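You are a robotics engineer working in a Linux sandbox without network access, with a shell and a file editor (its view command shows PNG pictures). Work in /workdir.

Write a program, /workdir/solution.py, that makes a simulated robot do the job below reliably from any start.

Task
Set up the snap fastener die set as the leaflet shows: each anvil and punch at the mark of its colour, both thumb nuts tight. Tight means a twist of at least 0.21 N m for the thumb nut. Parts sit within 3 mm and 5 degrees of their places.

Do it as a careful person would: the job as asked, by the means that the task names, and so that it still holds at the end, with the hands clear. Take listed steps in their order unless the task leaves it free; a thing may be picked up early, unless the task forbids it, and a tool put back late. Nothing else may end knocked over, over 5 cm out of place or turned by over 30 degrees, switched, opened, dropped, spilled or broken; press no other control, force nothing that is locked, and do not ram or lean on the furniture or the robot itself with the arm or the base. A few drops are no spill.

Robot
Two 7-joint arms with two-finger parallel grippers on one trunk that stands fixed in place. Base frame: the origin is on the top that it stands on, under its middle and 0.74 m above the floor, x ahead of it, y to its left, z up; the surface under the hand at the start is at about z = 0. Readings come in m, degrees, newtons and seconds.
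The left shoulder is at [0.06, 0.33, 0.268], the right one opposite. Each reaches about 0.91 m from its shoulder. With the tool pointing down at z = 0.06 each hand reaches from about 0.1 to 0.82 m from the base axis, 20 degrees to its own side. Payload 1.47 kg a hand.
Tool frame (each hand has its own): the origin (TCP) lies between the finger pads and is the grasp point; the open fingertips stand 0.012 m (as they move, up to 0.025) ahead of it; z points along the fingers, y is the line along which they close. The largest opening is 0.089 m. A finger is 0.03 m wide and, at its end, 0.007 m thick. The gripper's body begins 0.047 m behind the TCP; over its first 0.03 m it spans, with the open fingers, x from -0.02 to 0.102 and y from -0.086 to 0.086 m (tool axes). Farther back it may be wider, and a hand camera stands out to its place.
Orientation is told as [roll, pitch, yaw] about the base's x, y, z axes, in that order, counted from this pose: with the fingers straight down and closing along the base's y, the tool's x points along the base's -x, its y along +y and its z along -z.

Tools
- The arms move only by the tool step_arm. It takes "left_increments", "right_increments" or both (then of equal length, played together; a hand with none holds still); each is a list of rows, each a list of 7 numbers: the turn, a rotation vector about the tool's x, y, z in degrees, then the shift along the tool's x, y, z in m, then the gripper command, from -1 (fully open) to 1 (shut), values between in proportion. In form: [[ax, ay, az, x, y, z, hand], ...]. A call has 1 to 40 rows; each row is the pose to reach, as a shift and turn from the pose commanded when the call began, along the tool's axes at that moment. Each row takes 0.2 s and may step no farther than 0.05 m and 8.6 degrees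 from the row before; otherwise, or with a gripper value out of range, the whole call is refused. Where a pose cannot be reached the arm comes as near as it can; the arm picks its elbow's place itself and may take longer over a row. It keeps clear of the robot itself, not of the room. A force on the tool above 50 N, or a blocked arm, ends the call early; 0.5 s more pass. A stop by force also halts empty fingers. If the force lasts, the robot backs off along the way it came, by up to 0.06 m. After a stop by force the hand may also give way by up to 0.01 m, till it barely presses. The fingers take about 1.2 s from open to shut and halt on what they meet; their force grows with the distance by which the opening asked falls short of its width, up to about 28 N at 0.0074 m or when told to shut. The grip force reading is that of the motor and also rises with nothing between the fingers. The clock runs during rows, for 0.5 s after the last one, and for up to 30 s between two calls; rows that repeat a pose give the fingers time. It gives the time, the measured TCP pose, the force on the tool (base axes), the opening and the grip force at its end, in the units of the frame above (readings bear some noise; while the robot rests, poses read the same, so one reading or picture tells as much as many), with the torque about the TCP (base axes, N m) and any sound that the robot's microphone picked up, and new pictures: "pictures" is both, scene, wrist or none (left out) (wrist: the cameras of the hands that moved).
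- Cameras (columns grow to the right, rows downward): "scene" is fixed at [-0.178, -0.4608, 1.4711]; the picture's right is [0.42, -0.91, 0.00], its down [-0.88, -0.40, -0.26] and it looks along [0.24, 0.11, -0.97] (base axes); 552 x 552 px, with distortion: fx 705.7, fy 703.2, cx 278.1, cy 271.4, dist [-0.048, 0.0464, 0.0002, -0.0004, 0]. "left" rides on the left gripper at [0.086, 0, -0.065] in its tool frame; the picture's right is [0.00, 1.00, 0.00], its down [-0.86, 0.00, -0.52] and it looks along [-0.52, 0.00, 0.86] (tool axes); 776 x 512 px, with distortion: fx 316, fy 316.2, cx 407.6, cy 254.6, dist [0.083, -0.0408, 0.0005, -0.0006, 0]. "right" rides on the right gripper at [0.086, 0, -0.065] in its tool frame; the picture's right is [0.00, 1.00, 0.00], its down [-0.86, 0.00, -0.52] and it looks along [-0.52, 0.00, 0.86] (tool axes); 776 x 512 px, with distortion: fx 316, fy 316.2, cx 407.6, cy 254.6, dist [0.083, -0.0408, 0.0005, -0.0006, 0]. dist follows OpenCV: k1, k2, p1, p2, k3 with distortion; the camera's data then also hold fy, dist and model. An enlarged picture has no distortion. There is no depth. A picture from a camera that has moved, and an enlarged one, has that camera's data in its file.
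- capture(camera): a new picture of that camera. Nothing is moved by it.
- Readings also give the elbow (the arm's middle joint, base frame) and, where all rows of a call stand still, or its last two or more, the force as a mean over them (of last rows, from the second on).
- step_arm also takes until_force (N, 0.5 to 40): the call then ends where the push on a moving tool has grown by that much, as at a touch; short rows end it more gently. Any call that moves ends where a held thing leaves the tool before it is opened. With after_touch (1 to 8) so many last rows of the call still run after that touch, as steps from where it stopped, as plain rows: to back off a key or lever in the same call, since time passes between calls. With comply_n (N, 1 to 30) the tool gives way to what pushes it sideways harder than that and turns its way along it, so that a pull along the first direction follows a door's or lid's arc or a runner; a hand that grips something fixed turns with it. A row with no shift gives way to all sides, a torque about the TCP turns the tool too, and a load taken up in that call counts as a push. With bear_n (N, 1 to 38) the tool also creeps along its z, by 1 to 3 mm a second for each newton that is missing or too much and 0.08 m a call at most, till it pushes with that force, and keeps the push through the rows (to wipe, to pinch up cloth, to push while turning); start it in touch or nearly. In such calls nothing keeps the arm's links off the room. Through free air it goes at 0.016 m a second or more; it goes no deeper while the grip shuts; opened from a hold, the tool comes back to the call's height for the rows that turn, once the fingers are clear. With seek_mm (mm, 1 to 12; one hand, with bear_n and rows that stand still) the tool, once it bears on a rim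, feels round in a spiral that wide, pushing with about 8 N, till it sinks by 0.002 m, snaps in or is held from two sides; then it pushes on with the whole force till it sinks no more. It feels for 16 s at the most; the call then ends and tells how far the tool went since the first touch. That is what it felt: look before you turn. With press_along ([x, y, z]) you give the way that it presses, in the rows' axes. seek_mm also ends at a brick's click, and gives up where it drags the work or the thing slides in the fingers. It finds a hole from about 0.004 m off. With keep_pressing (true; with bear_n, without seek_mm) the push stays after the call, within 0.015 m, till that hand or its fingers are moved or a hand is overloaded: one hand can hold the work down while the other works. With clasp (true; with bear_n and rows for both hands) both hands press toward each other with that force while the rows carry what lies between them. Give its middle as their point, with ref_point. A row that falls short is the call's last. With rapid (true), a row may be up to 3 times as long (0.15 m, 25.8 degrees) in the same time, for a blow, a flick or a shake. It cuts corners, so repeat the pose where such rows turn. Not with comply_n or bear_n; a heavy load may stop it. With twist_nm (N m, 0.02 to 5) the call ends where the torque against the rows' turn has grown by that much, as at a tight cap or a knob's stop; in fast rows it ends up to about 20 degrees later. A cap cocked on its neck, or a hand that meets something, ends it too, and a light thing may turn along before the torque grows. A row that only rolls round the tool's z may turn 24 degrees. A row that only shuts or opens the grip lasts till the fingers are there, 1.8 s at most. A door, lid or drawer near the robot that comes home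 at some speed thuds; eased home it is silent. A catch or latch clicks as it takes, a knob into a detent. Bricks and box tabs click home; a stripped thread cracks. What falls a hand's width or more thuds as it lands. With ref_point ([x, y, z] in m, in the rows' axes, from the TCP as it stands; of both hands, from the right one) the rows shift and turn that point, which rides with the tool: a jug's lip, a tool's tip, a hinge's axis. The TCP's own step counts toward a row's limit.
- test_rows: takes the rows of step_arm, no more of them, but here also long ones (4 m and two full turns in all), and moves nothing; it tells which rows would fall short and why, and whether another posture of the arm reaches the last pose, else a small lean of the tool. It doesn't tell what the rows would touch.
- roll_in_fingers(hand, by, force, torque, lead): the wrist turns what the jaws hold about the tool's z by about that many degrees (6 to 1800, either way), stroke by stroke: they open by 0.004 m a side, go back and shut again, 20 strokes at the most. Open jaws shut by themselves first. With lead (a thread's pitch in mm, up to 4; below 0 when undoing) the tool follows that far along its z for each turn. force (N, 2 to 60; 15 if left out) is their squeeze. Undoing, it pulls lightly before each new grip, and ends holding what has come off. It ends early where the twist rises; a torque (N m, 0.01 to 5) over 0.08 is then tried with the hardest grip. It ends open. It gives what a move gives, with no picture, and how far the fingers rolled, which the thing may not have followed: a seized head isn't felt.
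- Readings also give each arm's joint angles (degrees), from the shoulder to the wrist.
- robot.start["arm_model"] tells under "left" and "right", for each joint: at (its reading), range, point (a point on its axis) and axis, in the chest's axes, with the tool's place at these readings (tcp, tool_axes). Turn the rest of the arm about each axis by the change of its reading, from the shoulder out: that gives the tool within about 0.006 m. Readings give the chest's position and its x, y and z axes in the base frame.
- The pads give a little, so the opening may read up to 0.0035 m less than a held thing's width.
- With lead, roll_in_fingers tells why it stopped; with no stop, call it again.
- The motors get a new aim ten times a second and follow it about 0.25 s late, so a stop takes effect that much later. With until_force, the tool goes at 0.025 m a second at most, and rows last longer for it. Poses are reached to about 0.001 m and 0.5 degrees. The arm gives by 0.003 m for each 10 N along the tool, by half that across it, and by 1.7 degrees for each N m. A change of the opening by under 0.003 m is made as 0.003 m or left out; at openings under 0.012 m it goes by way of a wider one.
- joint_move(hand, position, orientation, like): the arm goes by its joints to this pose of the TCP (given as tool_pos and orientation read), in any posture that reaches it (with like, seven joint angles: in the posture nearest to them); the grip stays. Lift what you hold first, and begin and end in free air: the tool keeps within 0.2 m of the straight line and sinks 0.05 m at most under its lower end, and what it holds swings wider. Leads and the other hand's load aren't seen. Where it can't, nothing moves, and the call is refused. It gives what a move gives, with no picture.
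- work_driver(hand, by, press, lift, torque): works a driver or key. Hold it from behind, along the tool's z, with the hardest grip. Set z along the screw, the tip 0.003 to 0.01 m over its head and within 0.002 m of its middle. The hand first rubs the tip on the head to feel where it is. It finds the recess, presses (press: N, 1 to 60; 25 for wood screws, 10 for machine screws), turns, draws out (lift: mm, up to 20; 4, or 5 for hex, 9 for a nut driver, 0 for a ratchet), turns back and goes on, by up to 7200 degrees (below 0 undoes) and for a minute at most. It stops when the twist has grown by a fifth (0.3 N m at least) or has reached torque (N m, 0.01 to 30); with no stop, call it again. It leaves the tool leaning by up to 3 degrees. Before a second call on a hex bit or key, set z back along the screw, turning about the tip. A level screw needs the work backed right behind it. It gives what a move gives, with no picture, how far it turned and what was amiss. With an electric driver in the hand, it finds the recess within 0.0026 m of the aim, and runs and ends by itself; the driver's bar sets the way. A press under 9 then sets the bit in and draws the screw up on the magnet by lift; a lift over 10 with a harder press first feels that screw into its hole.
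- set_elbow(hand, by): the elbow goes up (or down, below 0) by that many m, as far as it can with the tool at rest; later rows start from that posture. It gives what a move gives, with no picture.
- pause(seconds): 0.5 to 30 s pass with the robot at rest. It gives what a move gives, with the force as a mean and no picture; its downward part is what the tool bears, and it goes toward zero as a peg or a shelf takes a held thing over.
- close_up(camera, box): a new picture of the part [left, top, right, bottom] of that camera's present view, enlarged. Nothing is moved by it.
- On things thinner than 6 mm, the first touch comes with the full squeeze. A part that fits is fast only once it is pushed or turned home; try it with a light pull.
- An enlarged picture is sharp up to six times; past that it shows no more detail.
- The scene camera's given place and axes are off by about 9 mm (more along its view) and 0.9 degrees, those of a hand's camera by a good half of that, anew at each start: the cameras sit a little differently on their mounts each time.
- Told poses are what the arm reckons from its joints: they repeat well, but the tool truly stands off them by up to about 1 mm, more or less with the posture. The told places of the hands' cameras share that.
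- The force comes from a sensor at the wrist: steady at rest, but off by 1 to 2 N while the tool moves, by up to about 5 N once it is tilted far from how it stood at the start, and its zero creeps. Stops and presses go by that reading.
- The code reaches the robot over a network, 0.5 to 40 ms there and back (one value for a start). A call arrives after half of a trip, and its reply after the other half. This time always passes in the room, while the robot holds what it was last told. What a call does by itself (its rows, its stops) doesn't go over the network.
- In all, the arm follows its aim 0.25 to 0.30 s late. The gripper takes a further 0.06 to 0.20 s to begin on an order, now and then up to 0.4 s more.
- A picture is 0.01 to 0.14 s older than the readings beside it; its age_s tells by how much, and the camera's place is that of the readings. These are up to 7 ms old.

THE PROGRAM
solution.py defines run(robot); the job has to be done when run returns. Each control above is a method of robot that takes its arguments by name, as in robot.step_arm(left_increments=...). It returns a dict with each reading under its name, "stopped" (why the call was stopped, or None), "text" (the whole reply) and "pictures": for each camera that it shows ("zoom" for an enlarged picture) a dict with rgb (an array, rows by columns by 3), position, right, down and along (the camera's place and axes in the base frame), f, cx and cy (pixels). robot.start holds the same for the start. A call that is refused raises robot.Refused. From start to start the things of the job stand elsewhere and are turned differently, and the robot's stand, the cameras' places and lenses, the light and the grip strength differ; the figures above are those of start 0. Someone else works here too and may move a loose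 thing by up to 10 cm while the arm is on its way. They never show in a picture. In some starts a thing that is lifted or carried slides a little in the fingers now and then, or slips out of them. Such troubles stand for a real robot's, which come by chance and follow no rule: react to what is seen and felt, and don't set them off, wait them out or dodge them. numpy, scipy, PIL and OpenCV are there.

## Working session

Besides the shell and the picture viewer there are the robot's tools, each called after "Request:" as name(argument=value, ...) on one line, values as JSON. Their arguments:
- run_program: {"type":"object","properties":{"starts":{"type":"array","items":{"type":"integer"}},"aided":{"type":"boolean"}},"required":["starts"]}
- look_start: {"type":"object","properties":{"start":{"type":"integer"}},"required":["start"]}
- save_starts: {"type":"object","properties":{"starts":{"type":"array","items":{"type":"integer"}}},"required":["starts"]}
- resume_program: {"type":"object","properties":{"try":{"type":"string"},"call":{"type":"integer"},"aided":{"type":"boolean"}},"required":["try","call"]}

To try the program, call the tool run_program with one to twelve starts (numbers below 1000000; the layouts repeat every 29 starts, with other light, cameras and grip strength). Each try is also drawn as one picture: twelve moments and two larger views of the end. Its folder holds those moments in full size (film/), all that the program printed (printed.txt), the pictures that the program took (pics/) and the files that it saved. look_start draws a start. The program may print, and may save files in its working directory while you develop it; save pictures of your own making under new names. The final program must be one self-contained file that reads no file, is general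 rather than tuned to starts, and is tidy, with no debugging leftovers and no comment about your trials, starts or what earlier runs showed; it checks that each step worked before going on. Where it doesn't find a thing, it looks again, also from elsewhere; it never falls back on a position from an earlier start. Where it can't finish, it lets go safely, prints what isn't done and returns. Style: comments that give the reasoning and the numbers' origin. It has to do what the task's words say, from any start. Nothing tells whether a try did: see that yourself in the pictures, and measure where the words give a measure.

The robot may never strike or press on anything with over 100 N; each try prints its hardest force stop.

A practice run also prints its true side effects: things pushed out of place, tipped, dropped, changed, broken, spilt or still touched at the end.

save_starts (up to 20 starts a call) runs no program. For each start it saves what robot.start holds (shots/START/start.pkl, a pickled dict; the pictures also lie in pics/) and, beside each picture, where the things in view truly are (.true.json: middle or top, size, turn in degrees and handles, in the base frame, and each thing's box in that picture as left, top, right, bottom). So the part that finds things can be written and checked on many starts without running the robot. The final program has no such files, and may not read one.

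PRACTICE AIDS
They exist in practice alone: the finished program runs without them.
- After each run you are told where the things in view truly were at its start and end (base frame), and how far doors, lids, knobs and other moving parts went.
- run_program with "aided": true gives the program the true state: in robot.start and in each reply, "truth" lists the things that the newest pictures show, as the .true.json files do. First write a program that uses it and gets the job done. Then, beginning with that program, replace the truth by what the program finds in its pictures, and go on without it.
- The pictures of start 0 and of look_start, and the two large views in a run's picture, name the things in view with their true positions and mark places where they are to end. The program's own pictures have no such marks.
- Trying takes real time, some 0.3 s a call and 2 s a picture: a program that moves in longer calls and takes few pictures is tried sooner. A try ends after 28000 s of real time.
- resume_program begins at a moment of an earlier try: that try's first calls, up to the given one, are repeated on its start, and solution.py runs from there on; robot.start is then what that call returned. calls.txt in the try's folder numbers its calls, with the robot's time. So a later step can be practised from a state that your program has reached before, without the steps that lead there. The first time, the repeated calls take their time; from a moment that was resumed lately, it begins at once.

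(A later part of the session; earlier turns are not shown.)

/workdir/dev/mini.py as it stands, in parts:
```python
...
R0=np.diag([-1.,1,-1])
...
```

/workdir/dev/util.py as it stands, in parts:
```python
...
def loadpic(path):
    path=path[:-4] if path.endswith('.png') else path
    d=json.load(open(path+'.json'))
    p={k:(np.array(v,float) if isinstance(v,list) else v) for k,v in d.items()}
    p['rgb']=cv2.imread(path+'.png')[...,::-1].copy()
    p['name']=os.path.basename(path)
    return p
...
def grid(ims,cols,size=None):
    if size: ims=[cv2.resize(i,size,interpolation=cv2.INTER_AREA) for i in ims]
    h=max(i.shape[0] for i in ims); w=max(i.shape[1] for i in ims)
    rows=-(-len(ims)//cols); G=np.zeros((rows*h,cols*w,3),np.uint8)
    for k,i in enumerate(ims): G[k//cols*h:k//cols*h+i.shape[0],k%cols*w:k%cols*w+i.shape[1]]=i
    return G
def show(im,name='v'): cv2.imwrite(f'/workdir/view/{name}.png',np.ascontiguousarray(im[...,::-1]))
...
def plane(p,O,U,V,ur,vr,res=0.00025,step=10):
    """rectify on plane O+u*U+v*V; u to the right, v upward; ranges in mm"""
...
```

View /workdir/view/v.png

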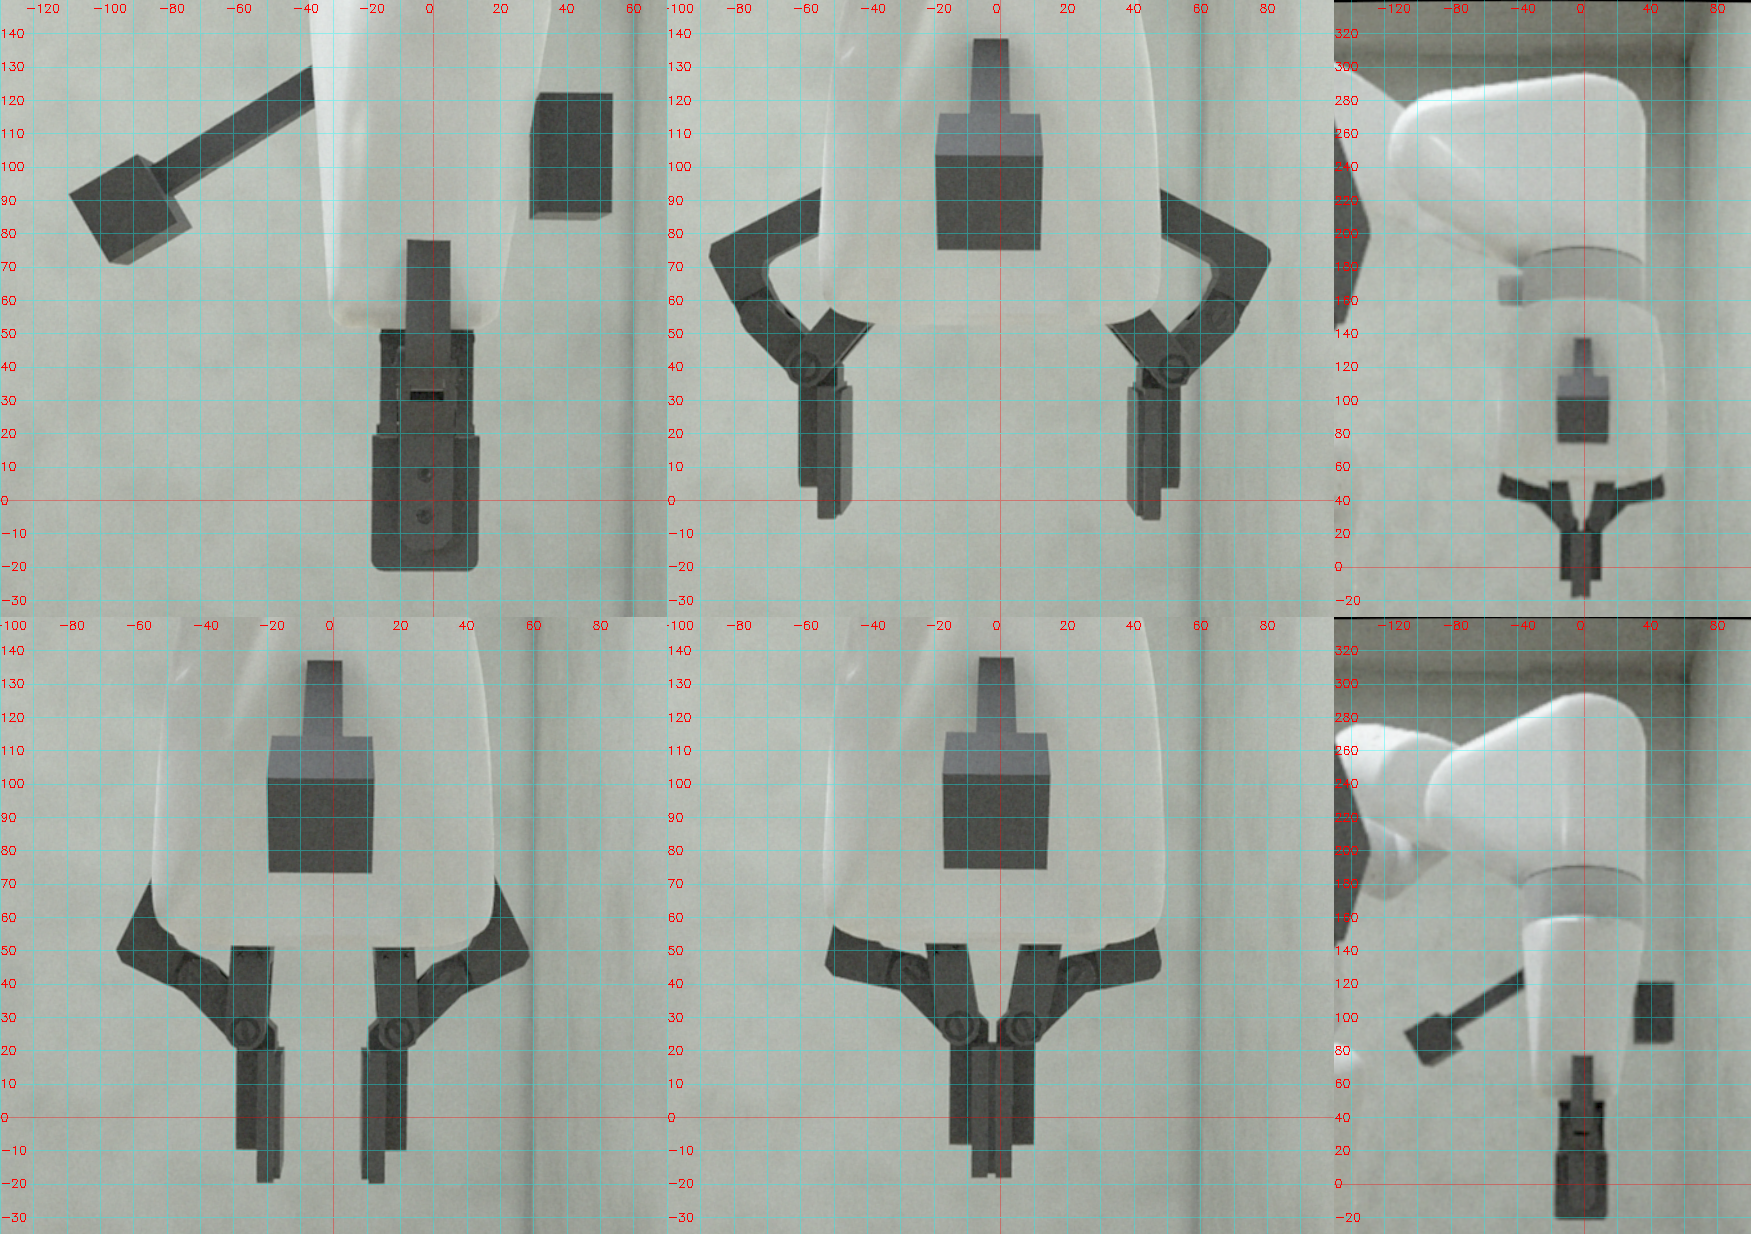

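```bash
cd /workdir/dev; python3 - <<'E'
from util import *
d='/workdir/runs/003_start9/pics/'
S=np.array([0.285,-0.11,0.024])
a=plane(loadpic(d+'004_zoom'),S,[0,-1,0],[1,0,0],(-160,160),(-80,80),0.00025)
b=plane(loadpic('/workdir/runs/004_start9/pics/032_right'),S*[1,1,0],[1,0,0],[0,0,1],(-80,80),(-10,110),0.00025)
c=plane(loadpic(d+'010_right'),S*[1,1,0],[0,-1,0],[0,0,1],(-160,160),(-10,130),0.00025)
e=plane(loadpic(d+'000_right'),S,[0,-1,0],[1,0,0],(-160,160),(-80,80),0.00025)
show(grid([a,c,e],1))
E
```

```text
(no output)
```

View /workdir/view/v.png

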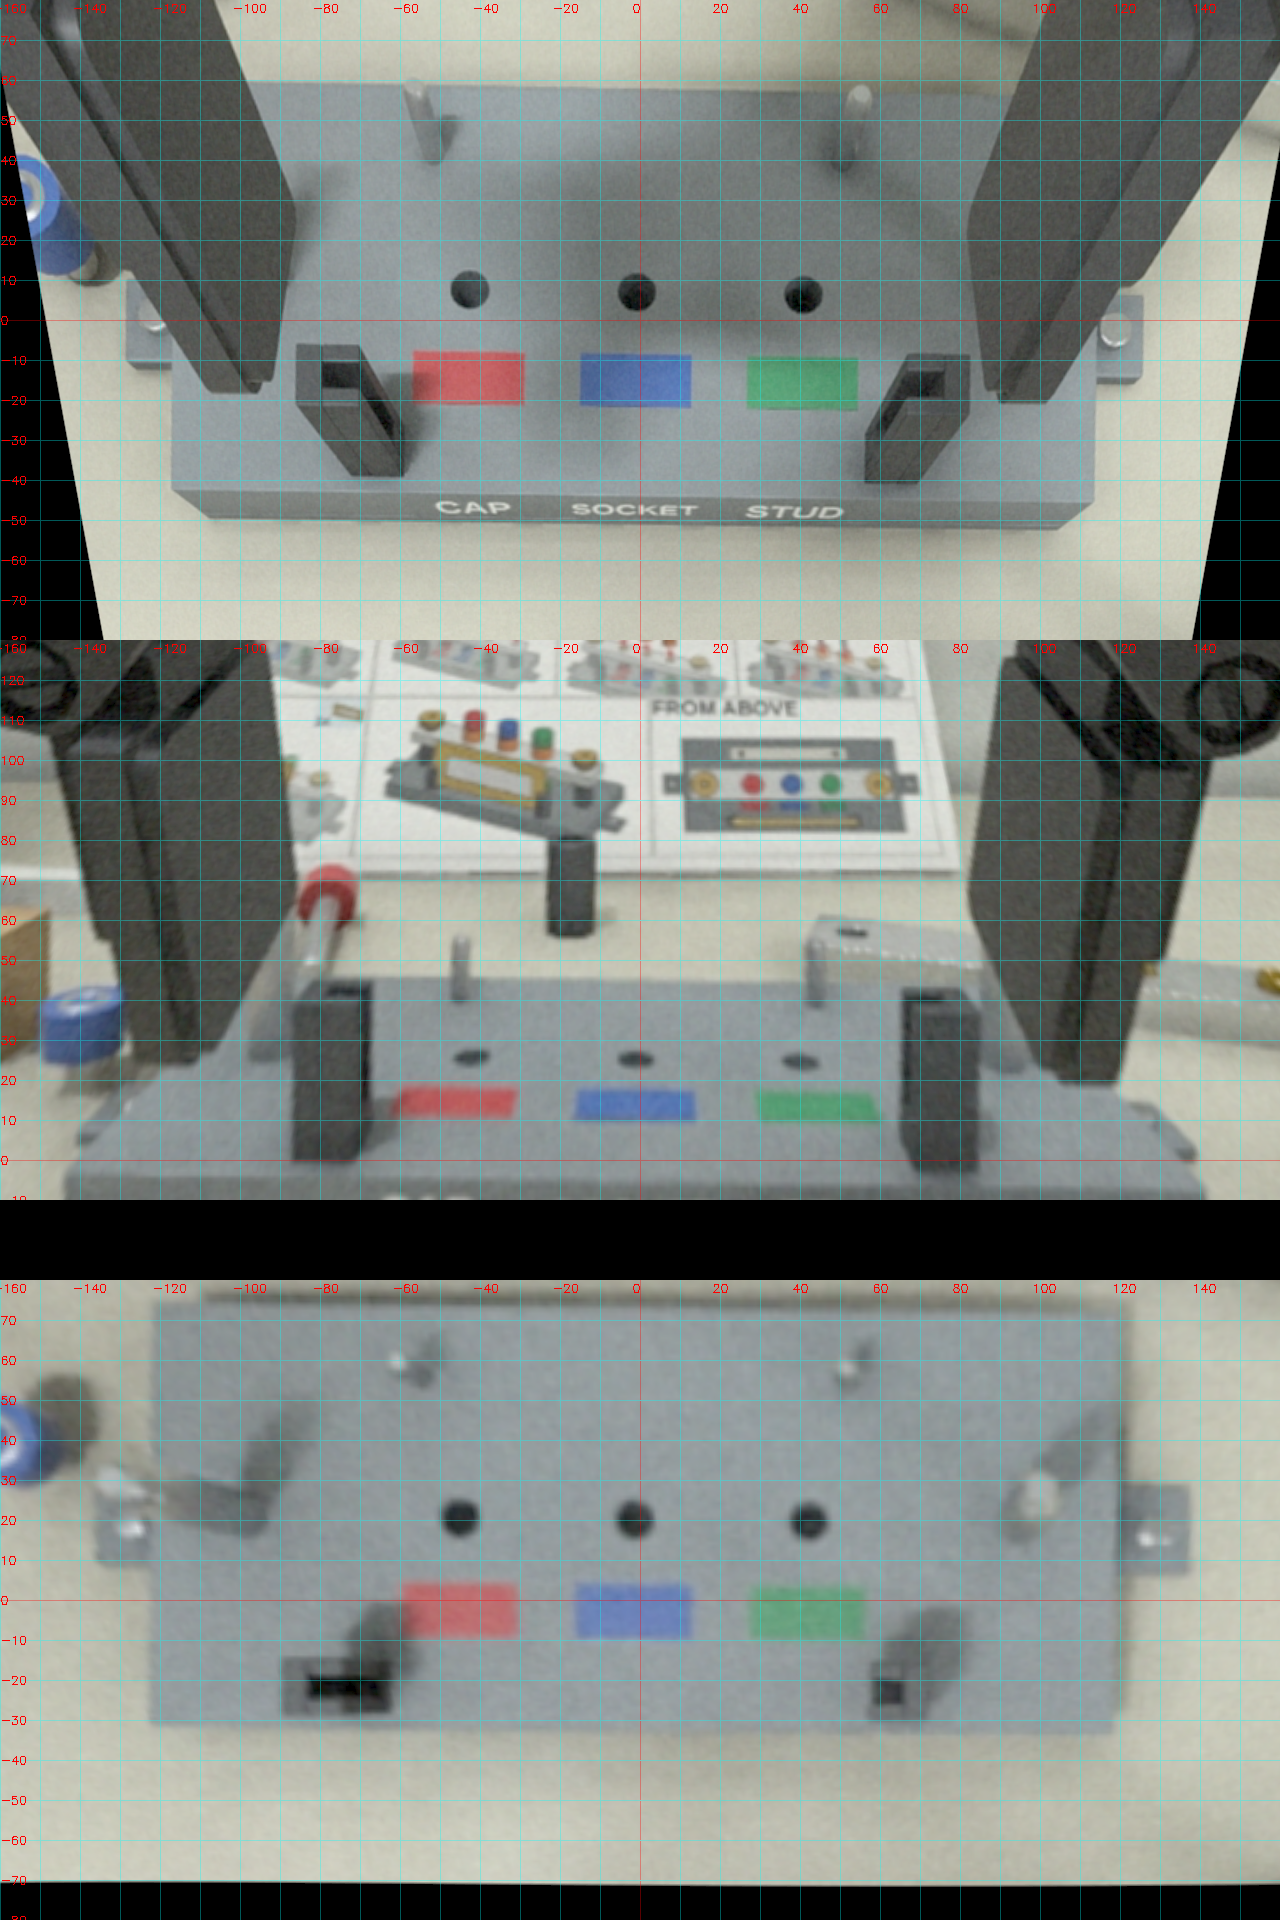

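```bash
cd /workdir; cat dev/mini.py > solution.py; cat >> solution.py <<'E'
def run(robot):
    np.set_printoptions(suppress=True,precision=2)
    r=robot.joint_move(hand='left',position=[0.3,0.0,0.15],orientation=[0,0,0])
    cmd=np.array([0.3,0,0.15])
    def pr(tag,r): print(tag,r['t'],np.round((np.array(r['left_tool_pos'])-cmd)*1e3,1),r['left_orientation'],r['left_ft_force'],r['left_joint angles'])
    pr('jm',r)
    for i in range(3): pr('pause',robot.pause(seconds=0.5))
    for i in range(2): pr('hold',robot.step_arm(left_increments=[[0,0,0,0,0,0,-1]]*2))
    def mv(d,n=1,hold=0):
        nonlocal cmd
        d=np.array(d)*1e-3; cmd=cmd+R0@d
        rows=[[0,0,0,*map(float,d*k/n),-1] for k in range(1,n+1)]
        r=robot.step_arm(left_increments=rows+[rows[-1]]*hold); pr(str(d*1e3),r); return r
    for i in range(6): mv([0.3,0,0])
    for i in range(4): mv([0,-0.5,0])
    for i in range(3):
        mv([0,0,30],3); pr('pause',robot.pause(seconds=0.5)); pr('pause',robot.pause(seconds=1.5)); mv([0,0,-30],1,3)
    r=mv([0,0,-30],1,3)
    print(r.keys()); print(r['text'])
    t=robot.test_rows(left_increments=[[0,0,0,0.2,0.3,0,-1],[0,0,0,0.24,0.33,0,-1]]); print(t.keys(),t['text'])
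    t=robot.test_rows(left_increments=[[0,0,0,0.0,0.03,0,-1]]); print(t.keys(),t['text'])
    for pos,o in [([0.06,0.23,0.06],[0,0,0]),([0.06,0.33,0.06],[0,0,0]),([1.2,0.33,0.06],[0,0,0])]:
        try: r=robot.joint_move(hand='left',position=pos,orientation=o); pr('jm',r)
        except robot.Refused as e: print('refused',e)
E
python3 - <<'E'
import pickle,numpy as np
np.set_printoptions(suppress=True,precision=4,linewidth=200)
for s in range(0,20,3):
    d=pickle.load(open(f'/workdir/shots/{s}/start.pkl','rb'))
    for h in ['left','right']:
        m=d['arm_model'][h]; p=d['pictures'][h]
        R=np.array(m['tool_axes']).T
        print(s,h,R.T@(p['position']-d[h+'_tool_pos']),R.T@p['along'],p['f'],p['fy'],p['cx'],p['cy'],p['dist'],m['point'][0],m['range']==d['arm_model']['left']['range'],m['axis'][0])
E
```

```text
0 left [ 0.0857 -0.0003 -0.0655] [-0.5176  0.0002  0.8557] 316.0 316.2 407.6 254.6 [ 0.083  -0.0408  0.0005 -0.0006  0.    ] [0.06, 0.33, 0.0] True [0.0, 0.0, -1.0]
0 right [ 0.0863 -0.0008 -0.0644] [-0.5172  0.0004  0.8558] 316.0 316.2 407.6 254.6 [ 0.083  -0.0408  0.0005 -0.0006  0.    ] [0.06, -0.33, 0.0] True [0.0, 0.0, 1.0]
3 left [ 0.0861 -0.0004 -0.0656] [-0.517   0.0014  0.856 ] 316.0 316.2 407.6 254.6 [ 0.083  -0.0408  0.0005 -0.0006  0.    ] [0.06, 0.33, 0.0] True [0.0, 0.0, -1.0]
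3 right [ 0.086  -0.0008 -0.0643] [-0.5171  0.0012  0.8559] 316.0 316.2 407.6 254.6 [ 0.083  -0.0408  0.0005 -0.0006  0.    ] [0.06, -0.33, 0.0] True [0.0, 0.0, 1.0]
6 left [ 0.0856 -0.0004 -0.0656] [-0.516   0.0011  0.8565] 316.0 316.2 407.6 254.6 [ 0.083  -0.0408  0.0005 -0.0006  0.    ] [0.06, 0.33, 0.0] True [0.0, 0.0, -1.0]
6 right [ 0.086  -0.0005 -0.0643] [-0.5163  0.0012  0.8566] 316.0 316.2 407.6 254.6 [ 0.083  -0.0408  0.0005 -0.0006  0.    ] [0.06, -0.33, 0.0] True [0.0, 0.0, 1.0]
9 left [ 0.086  -0.0004 -0.0658] [-0.5173 -0.0003  0.8558] 316.0 316.2 407.6 254.6 [ 0.083  -0.0408  0.0005 -0.0006  0.    ] [0.06, 0.33, 0.0] True [0.0, 0.0, -1.0]
9 right [ 0.0854 -0.0008 -0.0631] [-0.5173 -0.0001  0.8558] 316.0 316.2 407.6 254.6 [ 0.083  -0.0408  0.0005 -0.0006  0.    ] [0.06, -0.33, 0.0] True [0.0, 0.0, 1.0]
12 left [ 0.0858 -0.0002 -0.0659] [-0.5172  0.0008  0.8558] 316.0 316.2 407.6 254.6 [ 0.083  -0.0408  0.0005 -0.0006  0.    ] [0.06, 0.33, 0.0] True [0.0, 0.0, -1.0]
12 right [ 0.0862 -0.001  -0.0643] [-0.5174  0.0007  0.8557] 316.0 316.2 407.6 254.6 [ 0.083  -0.0408  0.0005 -0.0006  0.    ] [0.06, -0.33, 0.0] True [0.0, 0.0, 1.0]
15 left [ 0.0861  0.     -0.0658] [-0.5175  0.0011  0.8557] 316.0 316.2 407.6 254.6 [ 0.083  -0.0408  0.0005 -0.0006  0.    ] [0.06, 0.33, 0.0] True [0.0, 0.0, -1.0]
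15 right [ 0.0861 -0.0006 -0.0645] [-0.5175  0.0012  0.8557] 316.0 316.2 407.6 254.6 [ 0.083  -0.0408  0.0005 -0.0006  0.    ] [0.06, -0.33, 0.0] True [0.0, 0.0, 1.0]
18 left [ 0.0856  0.0002 -0.0662] [-0.5169  0.0012  0.8561] 316.0 316.2 407.6 254.6 [ 0.083  -0.0408  0.0005 -0.0006  0.    ] [0.06, 0.33, 0.0] True [0.0, 0.0, -1.0]
18 right [ 0.0858 -0.0008 -0.0644] [-0.517   0.0015  0.856 ] 316.0 316.2 407.6 254.6 [ 0.083  -0.0408  0.0005 -0.0006  0.    ] [0.06, -0.33, 0.0] True [0.0, 0.0, 1.0]
```

Request:
run_program(starts=[9], aided=true)

```text
start 9: the program ran to its end; ended at 33 s after 34 calls; force stops 0; side effects: none; picture: runs/005_start9/film.png
truly, at the start (base frame, m): anvil middle [0.139, 0.071, 0.013], turned 12.0 degrees; punch middle [0.425, 0.019, 0.01], turned 100.0 degrees; urethane spring middle [0.252, -0.381, 0.01], turned 64.0 degrees; anvil middle [0.313, 0.052, 0.013], turned -161.0 degrees; punch middle [0.367, 0.206, 0.01], turned 16.0 degrees; urethane spring middle [0.142, -0.409, 0.01], turned 176.0 degrees; anvil middle [0.275, 0.26, 0.011], turned 161.0 degrees; punch middle [0.335, 0.16, 0.038], turned -90.0 degrees; urethane spring middle [0.547, -0.339, 0.01], turned 31.0 degrees; cloth fence middle [0.47, 0.154, 0.008], turned 87.0 degrees; guide plate middle [0.379, -0.288, 0.01], turned -110.0 degrees; pillar spacer middle [0.184, -0.286, 0.02], turned -126.0 degrees; pillar spacer middle [0.45, -0.08, 0.02], turned -47.0 degrees; finger guard middle [0.425, 0.24, 0.035], turned -90.0 degrees; thumb nut middle [0.2, -0.428, 0.009], turned 111.0 degrees; thumb nut middle [0.384, -0.462, 0.009], turned -146.0 degrees
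truly, at the end (base frame, m): anvil middle [0.139, 0.071, 0.013], turned 12.0 degrees; punch middle [0.425, 0.019, 0.01], turned 100.0 degrees; urethane spring middle [0.252, -0.381, 0.01], turned 64.0 degrees; anvil middle [0.313, 0.052, 0.013], turned -161.0 degrees; punch middle [0.367, 0.206, 0.01], turned 16.0 degrees; urethane spring middle [0.142, -0.409, 0.01], turned 176.0 degrees; anvil middle [0.275, 0.26, 0.011], turned 161.0 degrees; punch middle [0.335, 0.16, 0.038], turned -90.0 degrees; urethane spring middle [0.547, -0.339, 0.01], turned 31.0 degrees; cloth fence middle [0.47, 0.154, 0.008], turned 87.0 degrees; guide plate middle [0.379, -0.288, 0.01], turned -110.0 degrees; pillar spacer middle [0.184, -0.286, 0.02], turned -126.0 degrees; pillar spacer middle [0.45, -0.08, 0.02], turned -47.0 degrees; finger guard middle [0.425, 0.24, 0.035], turned -90.0 degrees; thumb nut middle [0.2, -0.428, 0.009], turned 111.0 degrees; thumb nut middle [0.384, -0.462, 0.009], turned -146.0 degrees
4, 43.3, -125.4]
[  0.   0. -30.] 25.6 [-0.3  0.4 -0.2] [0.0, 0.0, 0.0] [0.1, 0.2, -0.1] [59.4, -5.6, -5.0, 136.9, -0.7, 48.7, -125.1]
[ 0.  0. 30.] 26.7 [ 0.   0.5 -0.6] [0.1, 0.0, 0.0] [0.1, 0.2, 0.1] [59.1, -2.2, -4.8, 138.9, -0.3, 43.3, -125.5]
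pause 27.8 [-0.1  0.5 -0.3] [0.0, 0.0, 0.0] [0.1, 0.1, 0.2] [59.1, -2.2, -4.8, 138.9, -0.3, 43.3, -125.5]
pause 29.8 [-0.1  0.5 -0.3] [0.0, 0.0, 0.0] [0.0, 0.1, 0.2] [59.1, -2.2, -4.8, 138.9, -0.3, 43.3, -125.5]
[  0.   0. -30.] 31.2 [-0.4  0.2 -0.2] [0.0, 0.0, 0.0] [0.0, 0.0, -0.1] [58.9, -5.6, -4.4, 136.9, -0.6, 48.7, -125.1]
[  0.   0. -30.] 32.6 [ 0.4  0.1 -0.1] [0.0, 0.0, 0.0] [0.0, 0.1, -0.1] [58.6, -8.2, -4.2, 134.2, -0.8, 54.0, -125.1]
dict_keys(['stopped', 'text', 't', 'left_tool_pos', 'left_orientation', 'left_ft_force', 'left_mean force', 'left_wrist_torque', 'left_opening', 'left_gripper_force', 'left_joint angles', 'left_elbow', 'right_tool_pos', 'right_orientation', 'right_ft_force', 'right_mean force', 'right_wrist_torque', 'right_opening', 'right_gripper_force', 'right_joint angles', 'right_elbow', "left joints allow a turn about the tool's z of", 'chest position', 'chest axes', 'truth', 'pictures'])
t: 32.6
left_tool_pos: [0.2986, -0.0019, 0.1799]
left_orientation: [0.0, 0.0, 0.0]
left_ft_force: [0.0, 0.1, -0.1]
left_mean force: [-0.22, 0.26, 0.26]
left_wrist_torque: [-0.02, 0.0, -0.01]
left_opening: 0.0887
left_gripper_force: 0.0
left_joint angles: [58.6, -8.2, -4.2, 134.2, -0.8, 54.0, -125.1]
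left_elbow: [0.0678, 0.3241, 0.5659]
right_tool_pos: [0.3465, -0.1825, 0.3582]
right_orientation: [0.0, 0.0, 0.0]
right_ft_force: [0.0, -0.1, 0.2]
right_mean force: [0.14, -0.01, 0.1]
right_wrist_torque: [0.02, 0.01, 0.0]
right_opening: 0.0887
right_gripper_force: 0.1
right_joint angles: [62.0, -33.8, -24.3, 122.8, -13.3, 88.6, -138.3]
right_elbow: [0.021, -0.4491, 0.5381]
left joints allow a turn about the tool's z of: [50.0, -300.0]
chest position: [0.0, 0.0, 0.2681]
chest axes: [[1.0, 0.0, 0.0], [0.0, 1.0, 0.0], [0.0, 0.0, 1.0]]
dict_keys(['stopped', 'text', 'left hand would fall short', 'truth', 'pictures']) left hand would fall short: row 1, 2 (row 1: the arm would meet the robot's body; short by 0.083 m and 0.0 degrees; no clear posture reaches the last pose from here)
dict_keys(['stopped', 'text', 'every row is in reach', 'truth', 'pictures']) every row is in reach
refused it found no way there; nothing moved
refused it found no way there; nothing moved
refused it found no way there; nothing moved
```

```bash
cd /workdir; d=$(ls -d runs/*|tail -1); echo $d; head -34 $d/printed.txt | cut -c1-170
```

```text
runs/005_start9
jm 1.5 [ 0.   0.4 -0.2] [0.2, 0.3, 0.0] [0.0, 0.1, 0.0] [60.2, -5.5, -6.3, 136.7, -0.6, 49.0, -125.6]
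pause 2.5 [ 0.1  0.4 -0.1] [-0.1, 0.2, 0.0] [0.1, 0.1, 0.1] [60.2, -5.6, -6.3, 136.9, -0.5, 48.8, -125.7]
pause 3.5 [ 0.1  0.4 -0.1] [0.0, 0.2, 0.0] [0.1, 0.1, 0.1] [60.2, -5.6, -6.3, 136.9, -0.5, 48.8, -125.7]
pause 4.6 [ 0.1  0.4 -0.1] [0.0, 0.2, 0.0] [0.1, 0.1, 0.1] [60.2, -5.6, -6.3, 136.9, -0.5, 48.8, -125.7]
hold 5.6 [ 0.1  0.4 -0.1] [0.0, 0.2, 0.0] [0.0, 0.1, 0.1] [60.2, -5.6, -6.3, 136.9, -0.5, 48.8, -125.7]
hold 6.5 [ 0.1  0.4 -0.1] [0.0, 0.2, 0.0] [0.0, 0.1, 0.0] [60.2, -5.6, -6.3, 136.9, -0.5, 48.8, -125.7]
[0.3 0.  0. ] 7.3 [ 0.4  0.3 -0.1] [0.0, 0.2, 0.0] [0.1, 0.1, 0.0] [60.2, -5.6, -6.3, 136.9, -0.5, 48.8, -125.7]
[0.3 0.  0. ] 8.1 [ 0.7  0.4 -0.1] [0.0, 0.2, 0.0] [0.0, 0.1, -0.1] [60.2, -5.6, -6.3, 136.9, -0.5, 48.8, -125.7]
[0.3 0.  0. ] 8.9 [-0.2 -0.4 -0.1] [-0.1, 0.2, 0.0] [0.2, 0.0, -0.1] [60.3, -5.7, -6.2, 137.0, -0.6, 48.7, -125.6]
[0.3 0.  0. ] 9.7 [ 0.2 -0.3 -0.2] [0.0, 0.2, 0.0] [0.1, 0.0, 0.0] [60.3, -5.7, -6.2, 137.0, -0.5, 48.7, -125.6]
[0.3 0.  0. ] 10.4 [ 0.5 -0.3 -0.2] [0.0, 0.2, 0.0] [0.1, 0.0, 0.0] [60.3, -5.7, -6.2, 137.0, -0.6, 48.7, -125.6]
[0.3 0.  0. ] 11.2 [-0.2 -0.  -0.3] [-0.1, 0.2, 0.0] [0.1, 0.2, 0.1] [60.3, -5.8, -6.1, 137.1, -0.6, 48.7, -125.4]
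[ 0.  -0.5  0. ] 12.0 [-0.1  0.6 -0.4] [0.0, 0.2, 0.0] [0.1, 0.1, 0.0] [60.3, -5.8, -6.1, 137.1, -0.6, 48.7, -125.4]
[ 0.  -0.5  0. ] 12.8 [-0.4  0.2 -0.4] [0.0, 0.2, 0.0] [0.0, 0.2, 0.1] [60.3, -5.6, -6.1, 136.9, -0.5, 48.7, -125.4]
[ 0.  -0.5  0. ] 13.5 [-0.3  0.7 -0.3] [0.0, 0.2, 0.0] [0.0, 0.2, 0.0] [60.3, -5.6, -6.1, 136.9, -0.5, 48.7, -125.4]
[ 0.  -0.5  0. ] 14.3 [-0.1  0.  -0.4] [0.0, 0.2, 0.0] [0.1, 0.1, 0.0] [60.4, -5.4, -6.0, 136.8, -0.5, 48.7, -125.3]
[ 0.  0. 30.] 15.5 [-0.1 -0.3 -0.3] [0.0, 0.2, 0.0] [-0.1, 0.2, 0.0] [60.1, -2.1, -5.9, 138.7, 0.0, 43.5, -125.7]
pause 16.5 [-0.1 -0.3  0.1] [-0.1, 0.2, 0.0] [-0.1, 0.2, 0.1] [60.1, -2.1, -5.9, 138.8, 0.0, 43.5, -125.7]
pause 18.6 [-0.1 -0.3  0. ] [0.0, 0.2, 0.0] [-0.1, 0.3, 0.0] [60.1, -2.1, -5.9, 138.7, 0.0, 43.5, -125.7]
[  0.   0. -30.] 19.9 [-0.2  0.   0. ] [0.0, 0.0, 0.0] [0.1, 0.2, -0.2] [59.9, -5.6, -5.4, 136.8, -0.8, 48.7, -125.1]
[ 0.  0. 30.] 21.1 [ 0.1  0.  -0.7] [0.1, 0.0, 0.0] [-0.2, 0.1, -0.2] [59.6, -2.1, -5.3, 138.8, -0.3, 43.3, -125.4]
pause 22.1 [-0.2  0.2 -0.3] [0.0, 0.0, 0.0] [0.0, 0.2, 0.1] [59.6, -2.2, -5.3, 138.9, -0.4, 43.3, -125.4]
pause 24.2 [-0.2  0.2 -0.3] [0.0, 0.0, 0.0] [0.0, 0.1, 0.1] [59.6, -2.2, -5.3, 138.9, -0.4, 43.3, -125.4]
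[  0.   0. -30.] 25.6 [-0.3  0.4 -0.2] [0.0, 0.0, 0.0] [0.1, 0.2, -0.1] [59.4, -5.6, -5.0, 136.9, -0.7, 48.7, -125.1]
[ 0.  0. 30.] 26.7 [ 0.   0.5 -0.6] [0.1, 0.0, 0.0] [0.1, 0.2, 0.1] [59.1, -2.2, -4.8, 138.9, -0.3, 43.3, -125.5]
pause 27.8 [-0.1  0.5 -0.3] [0.0, 0.0, 0.0] [0.1, 0.1, 0.2] [59.1, -2.2, -4.8, 138.9, -0.3, 43.3, -125.5]
pause 29.8 [-0.1  0.5 -0.3] [0.0, 0.0, 0.0] [0.0, 0.1, 0.2] [59.1, -2.2, -4.8, 138.9, -0.3, 43.3, -125.5]
[  0.   0. -30.] 31.2 [-0.4  0.2 -0.2] [0.0, 0.0, 0.0] [0.0, 0.0, -0.1] [58.9, -5.6, -4.4, 136.9, -0.6, 48.7, -125.1]
[  0.   0. -30.] 32.6 [ 0.4  0.1 -0.1] [0.0, 0.0, 0.0] [0.0, 0.1, -0.1] [58.6, -8.2, -4.2, 134.2, -0.8, 54.0, -125.1]
dict_keys(['stopped', 'text', 't', 'left_tool_pos', 'left_orientation', 'left_ft_force', 'left_mean force', 'left_wrist_torque', 'left_opening', 'left_gripper_force', 'le
t: 32.6
left_tool_pos: [0.2986, -0.0019, 0.1799]
left_orientation: [0.0, 0.0, 0.0]
left_ft_force: [0.0, 0.1, -0.1]
```

```bash
mkdir -p /workdir/src; cd /workdir/src; cat > a_geom.py <<'E'
import functools
import itertools

import cv2
import numpy as np
from scipy.optimize import least_squares
from scipy.spatial.transform import Rotation

MM = 0.001


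class Trouble(Exception):
    """A step did not work out; the caller looks again and makes another attempt."""


# ---------------------------------------------------------------------------------------------
# Poses are 4 x 4 matrices, in metres.
# ---------------------------------------------------------------------------------------------

def pose(position=(0, 0, 0), axes=np.eye(3)):
    T = np.eye(4)
    T[:3, :3], T[:3, 3] = axes, position
    return T


def shift(x=0.0, y=0.0, z=0.0):
    return pose((x, y, z))


def turn(axes, *degrees):
    """A turn about fixed axes, in the order named."""
    angles = degrees if len(degrees) > 1 else degrees[0]
    return pose(axes=Rotation.from_euler(axes, angles, degrees=True).as_matrix())


def nudge(v):
    """The pose of six numbers: a rotation vector in radians, then a shift."""
    return pose(v[3:6], cv2.Rodrigues(np.array(v[:3], float))[0])


def difference(A, B):
    """The six numbers that nudge A, along its own axes, to B."""
    D = inv(A) @ B
    return np.r_[Rotation.from_matrix(D[:3, :3]).as_rotvec(), D[:3, 3]]


def carry(T, points):
    """Points moved by a pose, or by a stack of poses."""
    points = np.asarray(points, float)
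    place = T[..., :3, 3] if T.ndim == 2 else T[..., None, :3, 3]
    return points @ np.swapaxes(T[..., :3, :3], -1, -2) + place


def unit(v):
    return v / np.maximum(norm(v, axis=-1, keepdims=True), 1e-12)


def angle(a, b):
    return np.degrees(np.arccos(np.clip(np.sum(unit(a) * unit(b), -1), -1, 1)))


def along(axis, position):
    """A pose at this position with its z along this axis."""
    z = unit(np.asarray(axis, float))
    y = unit(np.cross(z, (1, 0, 0) if abs(z[0]) < 0.9 else (0, 0, 1)))
    return pose(position, np.c_[np.cross(y, z), y, z])


inv, norm = np.linalg.inv, np.linalg.norm
UP = np.array([0.0, 0.0, 1.0])
DOWN = turn('y', 180)           # the tool with its fingers down and all three angles at zero


# ---------------------------------------------------------------------------------------------
# Shapes: upright boxes and cylinders, used alike for seeing and for keeping clear.
# ---------------------------------------------------------------------------------------------

def box(x, y, z):
    """A box from three ranges in mm; a single number is a width about the middle."""
    spans = np.array([(-s / 2, s / 2) if np.isscalar(s) else sorted(s) for s in (x, y, z)]) * MM
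    return False, spans.mean(1), (spans[:, 1] - spans[:, 0]) / 2


def rod(diameter, z, x=0, y=0):
    """A cylinder along z, in mm."""
    return (True,) + box((x - diameter / 2, x + diameter / 2),
                         (y - diameter / 2, y + diameter / 2), z)[1:]


def ring(diameter, z, x=0, y=0):
    """The rim of a bore: a cylinder of no height."""
    return rod(diameter, (z, z), x, y)


def box_distance(offset, half):
    over = np.abs(offset) - half
    return norm(np.maximum(over, 0), axis=-1) + np.minimum(over.max(-1), 0)


class Shape:
    """Solids, and lines that only show in a picture (rims of bores, painted marks)."""

    def __init__(self, solids, lines=()):
        self.solids, self.lines = list(solids), list(lines)
        self.round, self.mid, self.half = (np.array(column) for column in zip(*self.solids))
        self.low, self.high = (self.mid - self.half).min(0), (self.mid + self.half).max(0)

    def distance(self, points):
        """Signed distance from the shape; beyond 8 cm that of its bounding box is enough."""
        result = box_distance(points - (self.low + self.high) / 2, (self.high - self.low) / 2)
        near = result < 0.08
        offset = points[near][:, None] - self.mid
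        offset[:, self.round, :2] = norm(offset[:, self.round, :2], axis=-1)[..., None] * (1, 0)
        result[near] = box_distance(offset, self.half).min(-1)
        return result

    def hides(self, points, eye):
        """Which points the solids hide from the eye. They shrink by 0.2 mm for it, so that a
        solid does not hide its own outline."""
        half = self.half - 0.2 * MM
        start, way = eye - self.mid, (points - eye)[:, None] + 1e-12
        a, b = (-half - start) / way, (half - start) / way
        enter, leave = np.minimum(a, b).max(-1), np.maximum(a, b).min(-1)
        flat = np.sum(way[..., :2] ** 2, -1)
        closest = -np.sum(start[:, :2] * way[..., :2], -1) / flat
        spread = closest ** 2 - (np.sum(start[:, :2] ** 2, -1) - half[:, 0] ** 2) / flat
        spread = np.where(self.round, np.sign(spread) * np.sqrt(np.abs(spread)), np.inf)
        enter, leave = np.maximum(enter, closest - spread), np.minimum(leave, closest + spread)
        return np.any((enter < leave) & (enter < 1) & (leave > 0), -1)

    def outline(self, eye, pitch):
        """Points about a pitch apart on all edges that could show from the eye, and the
        edges' directions there."""
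        points, ways = [], []

        def line(a, b):
            count = int(min(norm(b - a) / pitch, 24) + 0.5)
            points.append(a + np.outer((np.arange(count) + 0.5) / max(count, 1), b - a))
            ways.append(np.tile(unit(b - a), (count, 1)))

        for is_round, mid, half in self.solids + self.lines:
            if is_round:
                count = int(np.clip(2 * np.pi * half[0] / pitch, 10, 60))
                phi = np.linspace(0, 2 * np.pi, count, endpoint=False)
                out = np.c_[np.cos(phi), np.sin(phi), 0 * phi]
                for z in {-half[2], half[2]}:
                    points.append(mid + half[0] * out + z * UP)
                    ways.append(np.cross(UP, out))
                x, y = (eye - mid)[:2]
                for side in (-1, 1):
                    phi = np.arctan2(y, x) + side * np.arccos(min(half[0] / np.hypot(x, y), 1))
                    flank = mid + half[0] * np.array([np.cos(phi), np.sin(phi), 0])
                    line(flank - half[2] * UP, flank + half[2] * UP)
            else:
                corners = set(itertools.product(*[(-h, h) for h in half]))
                for a, b in itertools.combinations(np.array(sorted(corners)), 2):
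                    if np.count_nonzero(a - b) == 1:
                        line(mid + a, mid + b)
        return np.vstack(points), np.vstack(ways)

    @functools.cached_property
    def skin(self):
        """Points on the surface, for distance checks; closer together on slim solids."""
        points = []
        for is_round, mid, half in self.solids:
            pitch = np.clip(half.min(), 4.5 * MM, 12 * MM)
            ticks = [np.linspace(-1, 1, int(np.ceil(2 * h / pitch)) + 1) for h in half]
            grid = np.stack(np.meshgrid(*ticks), -1).reshape(-1, 3)
            grid = grid[np.abs(grid).max(1) == 1]
            if is_round:
                grid[:, :2] = unit(grid[:, :2]) * np.abs(grid[:, :2]).max(1, keepdims=True)
            points.append(mid + grid * half)
        return np.vstack(points)


class Body:
    """A shape at a pose."""

    def __init__(self, shape, T):
        self.shape, self.T = shape, T

    def distance(self, points):
        return self.shape.distance(carry(inv(self.T), points))

    def hides(self, points, eye):
        back = inv(self.T)
        return self.shape.hides(carry(back, points), carry(back, eye))


def clearance(bodies, points):
    """Each point's distance from the nearest body or from the table, whose top is z = 0."""
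    return functools.reduce(np.minimum, (body.distance(points) for body in bodies), points[..., 2])
E
cat > c_kin.py <<'E'


# ---------------------------------------------------------------------------------------------
# The arm's kinematics, from the joint axes that the robot tells.
# ---------------------------------------------------------------------------------------------

def spin(axis, radians):
    """Rotation matrices about one axis, for an array of angles."""
    K, radians = np.cross(np.eye(3), axis), np.asarray(radians)[..., None, None]
    return np.eye(3) + np.sin(radians) * K + (1 - np.cos(radians)) * (K @ K)


def times(R, v):
    return (R @ v[..., None])[..., 0]


def spin_between(axis, a, b):
    """The angle about the axis that takes a to b."""
    return np.arctan2(np.cross(a, b) @ axis, np.sum(a * b, -1) - (a @ axis) * (b @ axis))


def spin_until(axis, a, b, product, branch):
    """The angle about the axis at which a has this dot product with b; NaN if none has."""
    fixed = (a @ axis) * (b @ axis)
    size = np.hypot(np.cross(a, b) @ axis, np.sum(a * b, -1) - fixed)
    with np.errstate(invalid='ignore', divide='ignore'):
        return spin_between(axis, a, b) + branch * np.arccos((product - fixed) / size)


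class Chain:
    """Seven joints; the first three meet in the shoulder, the fifth and sixth in the wrist."""

    def __init__(self, model, chest):
        self.at, self.range = np.array(model['at']), np.array(model['range'])
        self.points = carry(chest, model['point'])
        self.axes = unit(np.array(model['axis']) @ chest[:3, :3].T)
        self.tool = chest @ pose(model['tcp'], np.transpose(model['tool_axes']))
        shoulder, _, upper, elbow, wrist, _, flange = self.points
        self.shoulder = shoulder
        bend = elbow + self.axes[4] * ((wrist - elbow) @ self.axes[4])
        bend = wrist + elbow - bend
        # Balls along the links, as (link, middle, radius); the radii are read off pictures.
        runs = [(0, shoulder * (1, 1, 0.15), shoulder, 5, 0.052),
                (1, shoulder - 0.04 * self.axes[1], shoulder + 0.04 * self.axes[1], 3, 0.06),
                (3, shoulder, upper, 6, 0.055),
                (3, elbow - 0.04 * self.axes[3], elbow + 0.04 * self.axes[3], 3, 0.055),
                (4, elbow, bend, 2, 0.055), (4, bend, wrist, 7, 0.05),
                (6, wrist - 0.025 * self.axes[5], wrist + 0.025 * self.axes[5], 2, 0.05),
                (6, wrist, flange + 0.097 * unit(flange - self.tool[:3, 3]), 3, 0.048),
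                (7, flange, flange + 0.05 * unit(flange - self.tool[:3, 3]), 2, 0.043)]
        balls = [(link, middle, radius) for link, a, b, count, radius in runs
                 for middle in np.linspace(a, b, count)]
        self.link, self.middles, self.radii = (np.array(column) for column in zip(*balls))

    def forward(self, q):
        """The tool's poses and the middles of the links' balls, for a stack of postures."""
        q = np.radians(np.atleast_2d(q) - self.at)
        frames = [np.tile(np.eye(4), (len(q), 1, 1))]
        for point, axis, radians in zip(self.points, self.axes, q.T):
            step = frames[0].copy()
            step[:, :3, :3] = spin(axis, radians)
            step[:, :3, 3] = point - step[:, :3, :3] @ point
            frames.append(frames[-1] @ step)
        frames = np.stack(frames, 1)
        middles = times(frames[:, self.link, :3, :3], self.middles) + frames[:, self.link, :3, 3]
        return frames[:, 7] @ self.tool, middles

    def postures(self, T, margin=5):
        """All postures that reach a tool pose, this many degrees inside the joints' ranges.

        The last joint is stepped through its range. That fixes the wrist, whose distance from
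        the shoulder gives the elbow; the others follow in closed form, with two branches each
        for the fifth and the second joint."""
        a, (shoulder, elbow, wrist, flange) = self.axes, self.points[[0, 3, 4, 6]]
        last, *branches = np.meshgrid(np.arange(*self.range[6], 3.0), *[(-1, 1)] * 3)
        t7, (b2, b4, b5) = np.radians(last.ravel() - self.at[6]), [b.ravel() for b in branches]
        moved = T @ inv(self.tool)
        R6 = moved[:3, :3] @ spin(a[6], -t7)
        v = carry(moved, flange + spin(a[6], -t7) @ (wrist - flange)) - shoulder
        fore, upper = wrist - elbow, elbow - shoulder
        t4 = spin_until(a[3], fore, upper, (np.sum(v * v, -1) - fore @ fore - upper @ upper) / 2, b4)
        R4 = spin(a[3], t4)
        u, sixth = upper + R4 @ fore, R6 @ a[5]
        t5 = spin_until(a[4], a[5], times(R4.swapaxes(1, 2), u), np.sum(sixth * v, -1), b5)
        R5 = R4 @ spin(a[4], t5)

        def frame(first, second):
            third = unit(np.cross(first, second))
            return np.stack([unit(first), np.cross(third, unit(first)), third], -1)

        R3 = frame(v, sixth) @ frame(u, R5 @ a[5]).swapaxes(1, 2)
        t6 = spin_between(a[5], a[6], (R3 @ R5).swapaxes(1, 2) @ R6 @ a[6])
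        t2 = spin_until(a[1], a[2], a[0], R3 @ a[2] @ a[0], b2)
        t1 = spin_between(a[0], spin(a[1], t2) @ a[2], R3 @ a[2])
        t3 = spin_between(a[2], a[1], (spin(a[0], t1) @ spin(a[1], t2)).swapaxes(1, 2) @ R3 @ a[1])
        q = self.at + np.degrees(np.stack([t1, t2, t3, t4, t5, t6, t7], -1))
        middle = self.range.mean(1)
        q = (q - middle + 180) % 360 - 180 + middle
        return q[self.slack(q) > margin]

    def slack(self, q):
        """How many degrees the nearest joint limit is away."""
        return np.minimum(q - self.range[:, 0], self.range[:, 1] - q).min(-1)

    def follow(self, q, T):
        """The posture that a straight move from q to T ends in, or None if it leaves a range.
        Like the arm itself, it moves the joints as little as it can."""
        q = np.array(q, float)
        for _ in range(40):
            tools = self.forward(q + np.r_[[np.zeros(7)], 0.05 * np.eye(7)])[0]
            miss = difference(tools[0], T) * (0.3, 0.3, 0.3, 1, 1, 1)
            if norm(miss) < 0.3 * MM:
                return q
            D = inv(tools[0]) @ tools[1:]
            J = np.c_[0.3 * D[:, [2, 0, 1], [1, 2, 0]], D[:, :3, 3]].T / 0.05
            step = J.T @ np.linalg.solve(J @ J.T + 1e-8 * np.eye(6), miss)
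            q += step * min(1, 6 / np.abs(step).max())
            if self.slack(q) < 1.5:
                break
        return None
E
cd /workdir/dev; python3 - <<'E'
import pickle,time
exec(open('../src/a_geom.py').read()+open('../src/c_kin.py').read())
np.set_printoptions(suppress=True,precision=3,linewidth=200)
d=pickle.load(open('/workdir/shots/9/start.pkl','rb'))
chest=pose(d['chest position'],np.transpose(d['chest axes']))
L=Chain(d['arm_model']['left'],chest); R=Chain(d['arm_model']['right'],chest)
print(L.forward([63.3, -22.9, 2.2, 159.8, -12.8, 39.5, -104.8])[0][0,:3,3],[0.2148,0.0507,0.1218])
print(L.forward([116.8, -86.2, -72.7, 149.5, -83.0, 94.6, -93.2])[0][0,:3,3],[0.3707,0.1548,0.1155])
print(R.forward([-15.1, -40.3, 9.5, 151.1, 64.0, 87.5, 67.0])[0][0,:3,3],[0.3303, -0.1396, 0.3201])
T=shift(0.3,0,0.15)@DOWN
t=time.time(); Q=L.postures(T); print(time.time()-t,len(Q))
e=np.array([difference(x,T) for x in L.forward(Q)[0]]); print(np.abs(e).max(0))
print(Q[::6])
t=time.time(); print(L.follow([60.2, -5.6, -6.3, 136.9, -0.5, 48.8, -125.7],shift(0.3,0,0.12)@DOWN),time.time()-t)
for r in [0.1,0.12,0.14,0.16,0.2,0.25]:
  for z in (0.03,0.06,0.12,0.2):
    Q=L.postures(shift(0.06+r,0.33,z)@turn('z',90)@DOWN,2); print(r,z,len(Q),Q[np.argmax(L.slack(Q))] if len(Q) else None)
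print(L.points,L.middles[-12:])
E
```

```text
[0.215 0.051 0.122] [0.2148, 0.0507, 0.1218]
[0.37  0.155 0.116] [0.3707, 0.1548, 0.1155]
[ 0.331 -0.14   0.32 ] [0.3303, -0.1396, 0.3201]
0.0027320384979248047 121Traceback (most recent call last):
  File "<stdin>", line 12, in <module>
  File "<string>", line 257, in forward
ValueError: operands could not be broadcast together with shapes (121,33,3) (33,121,3) 
```

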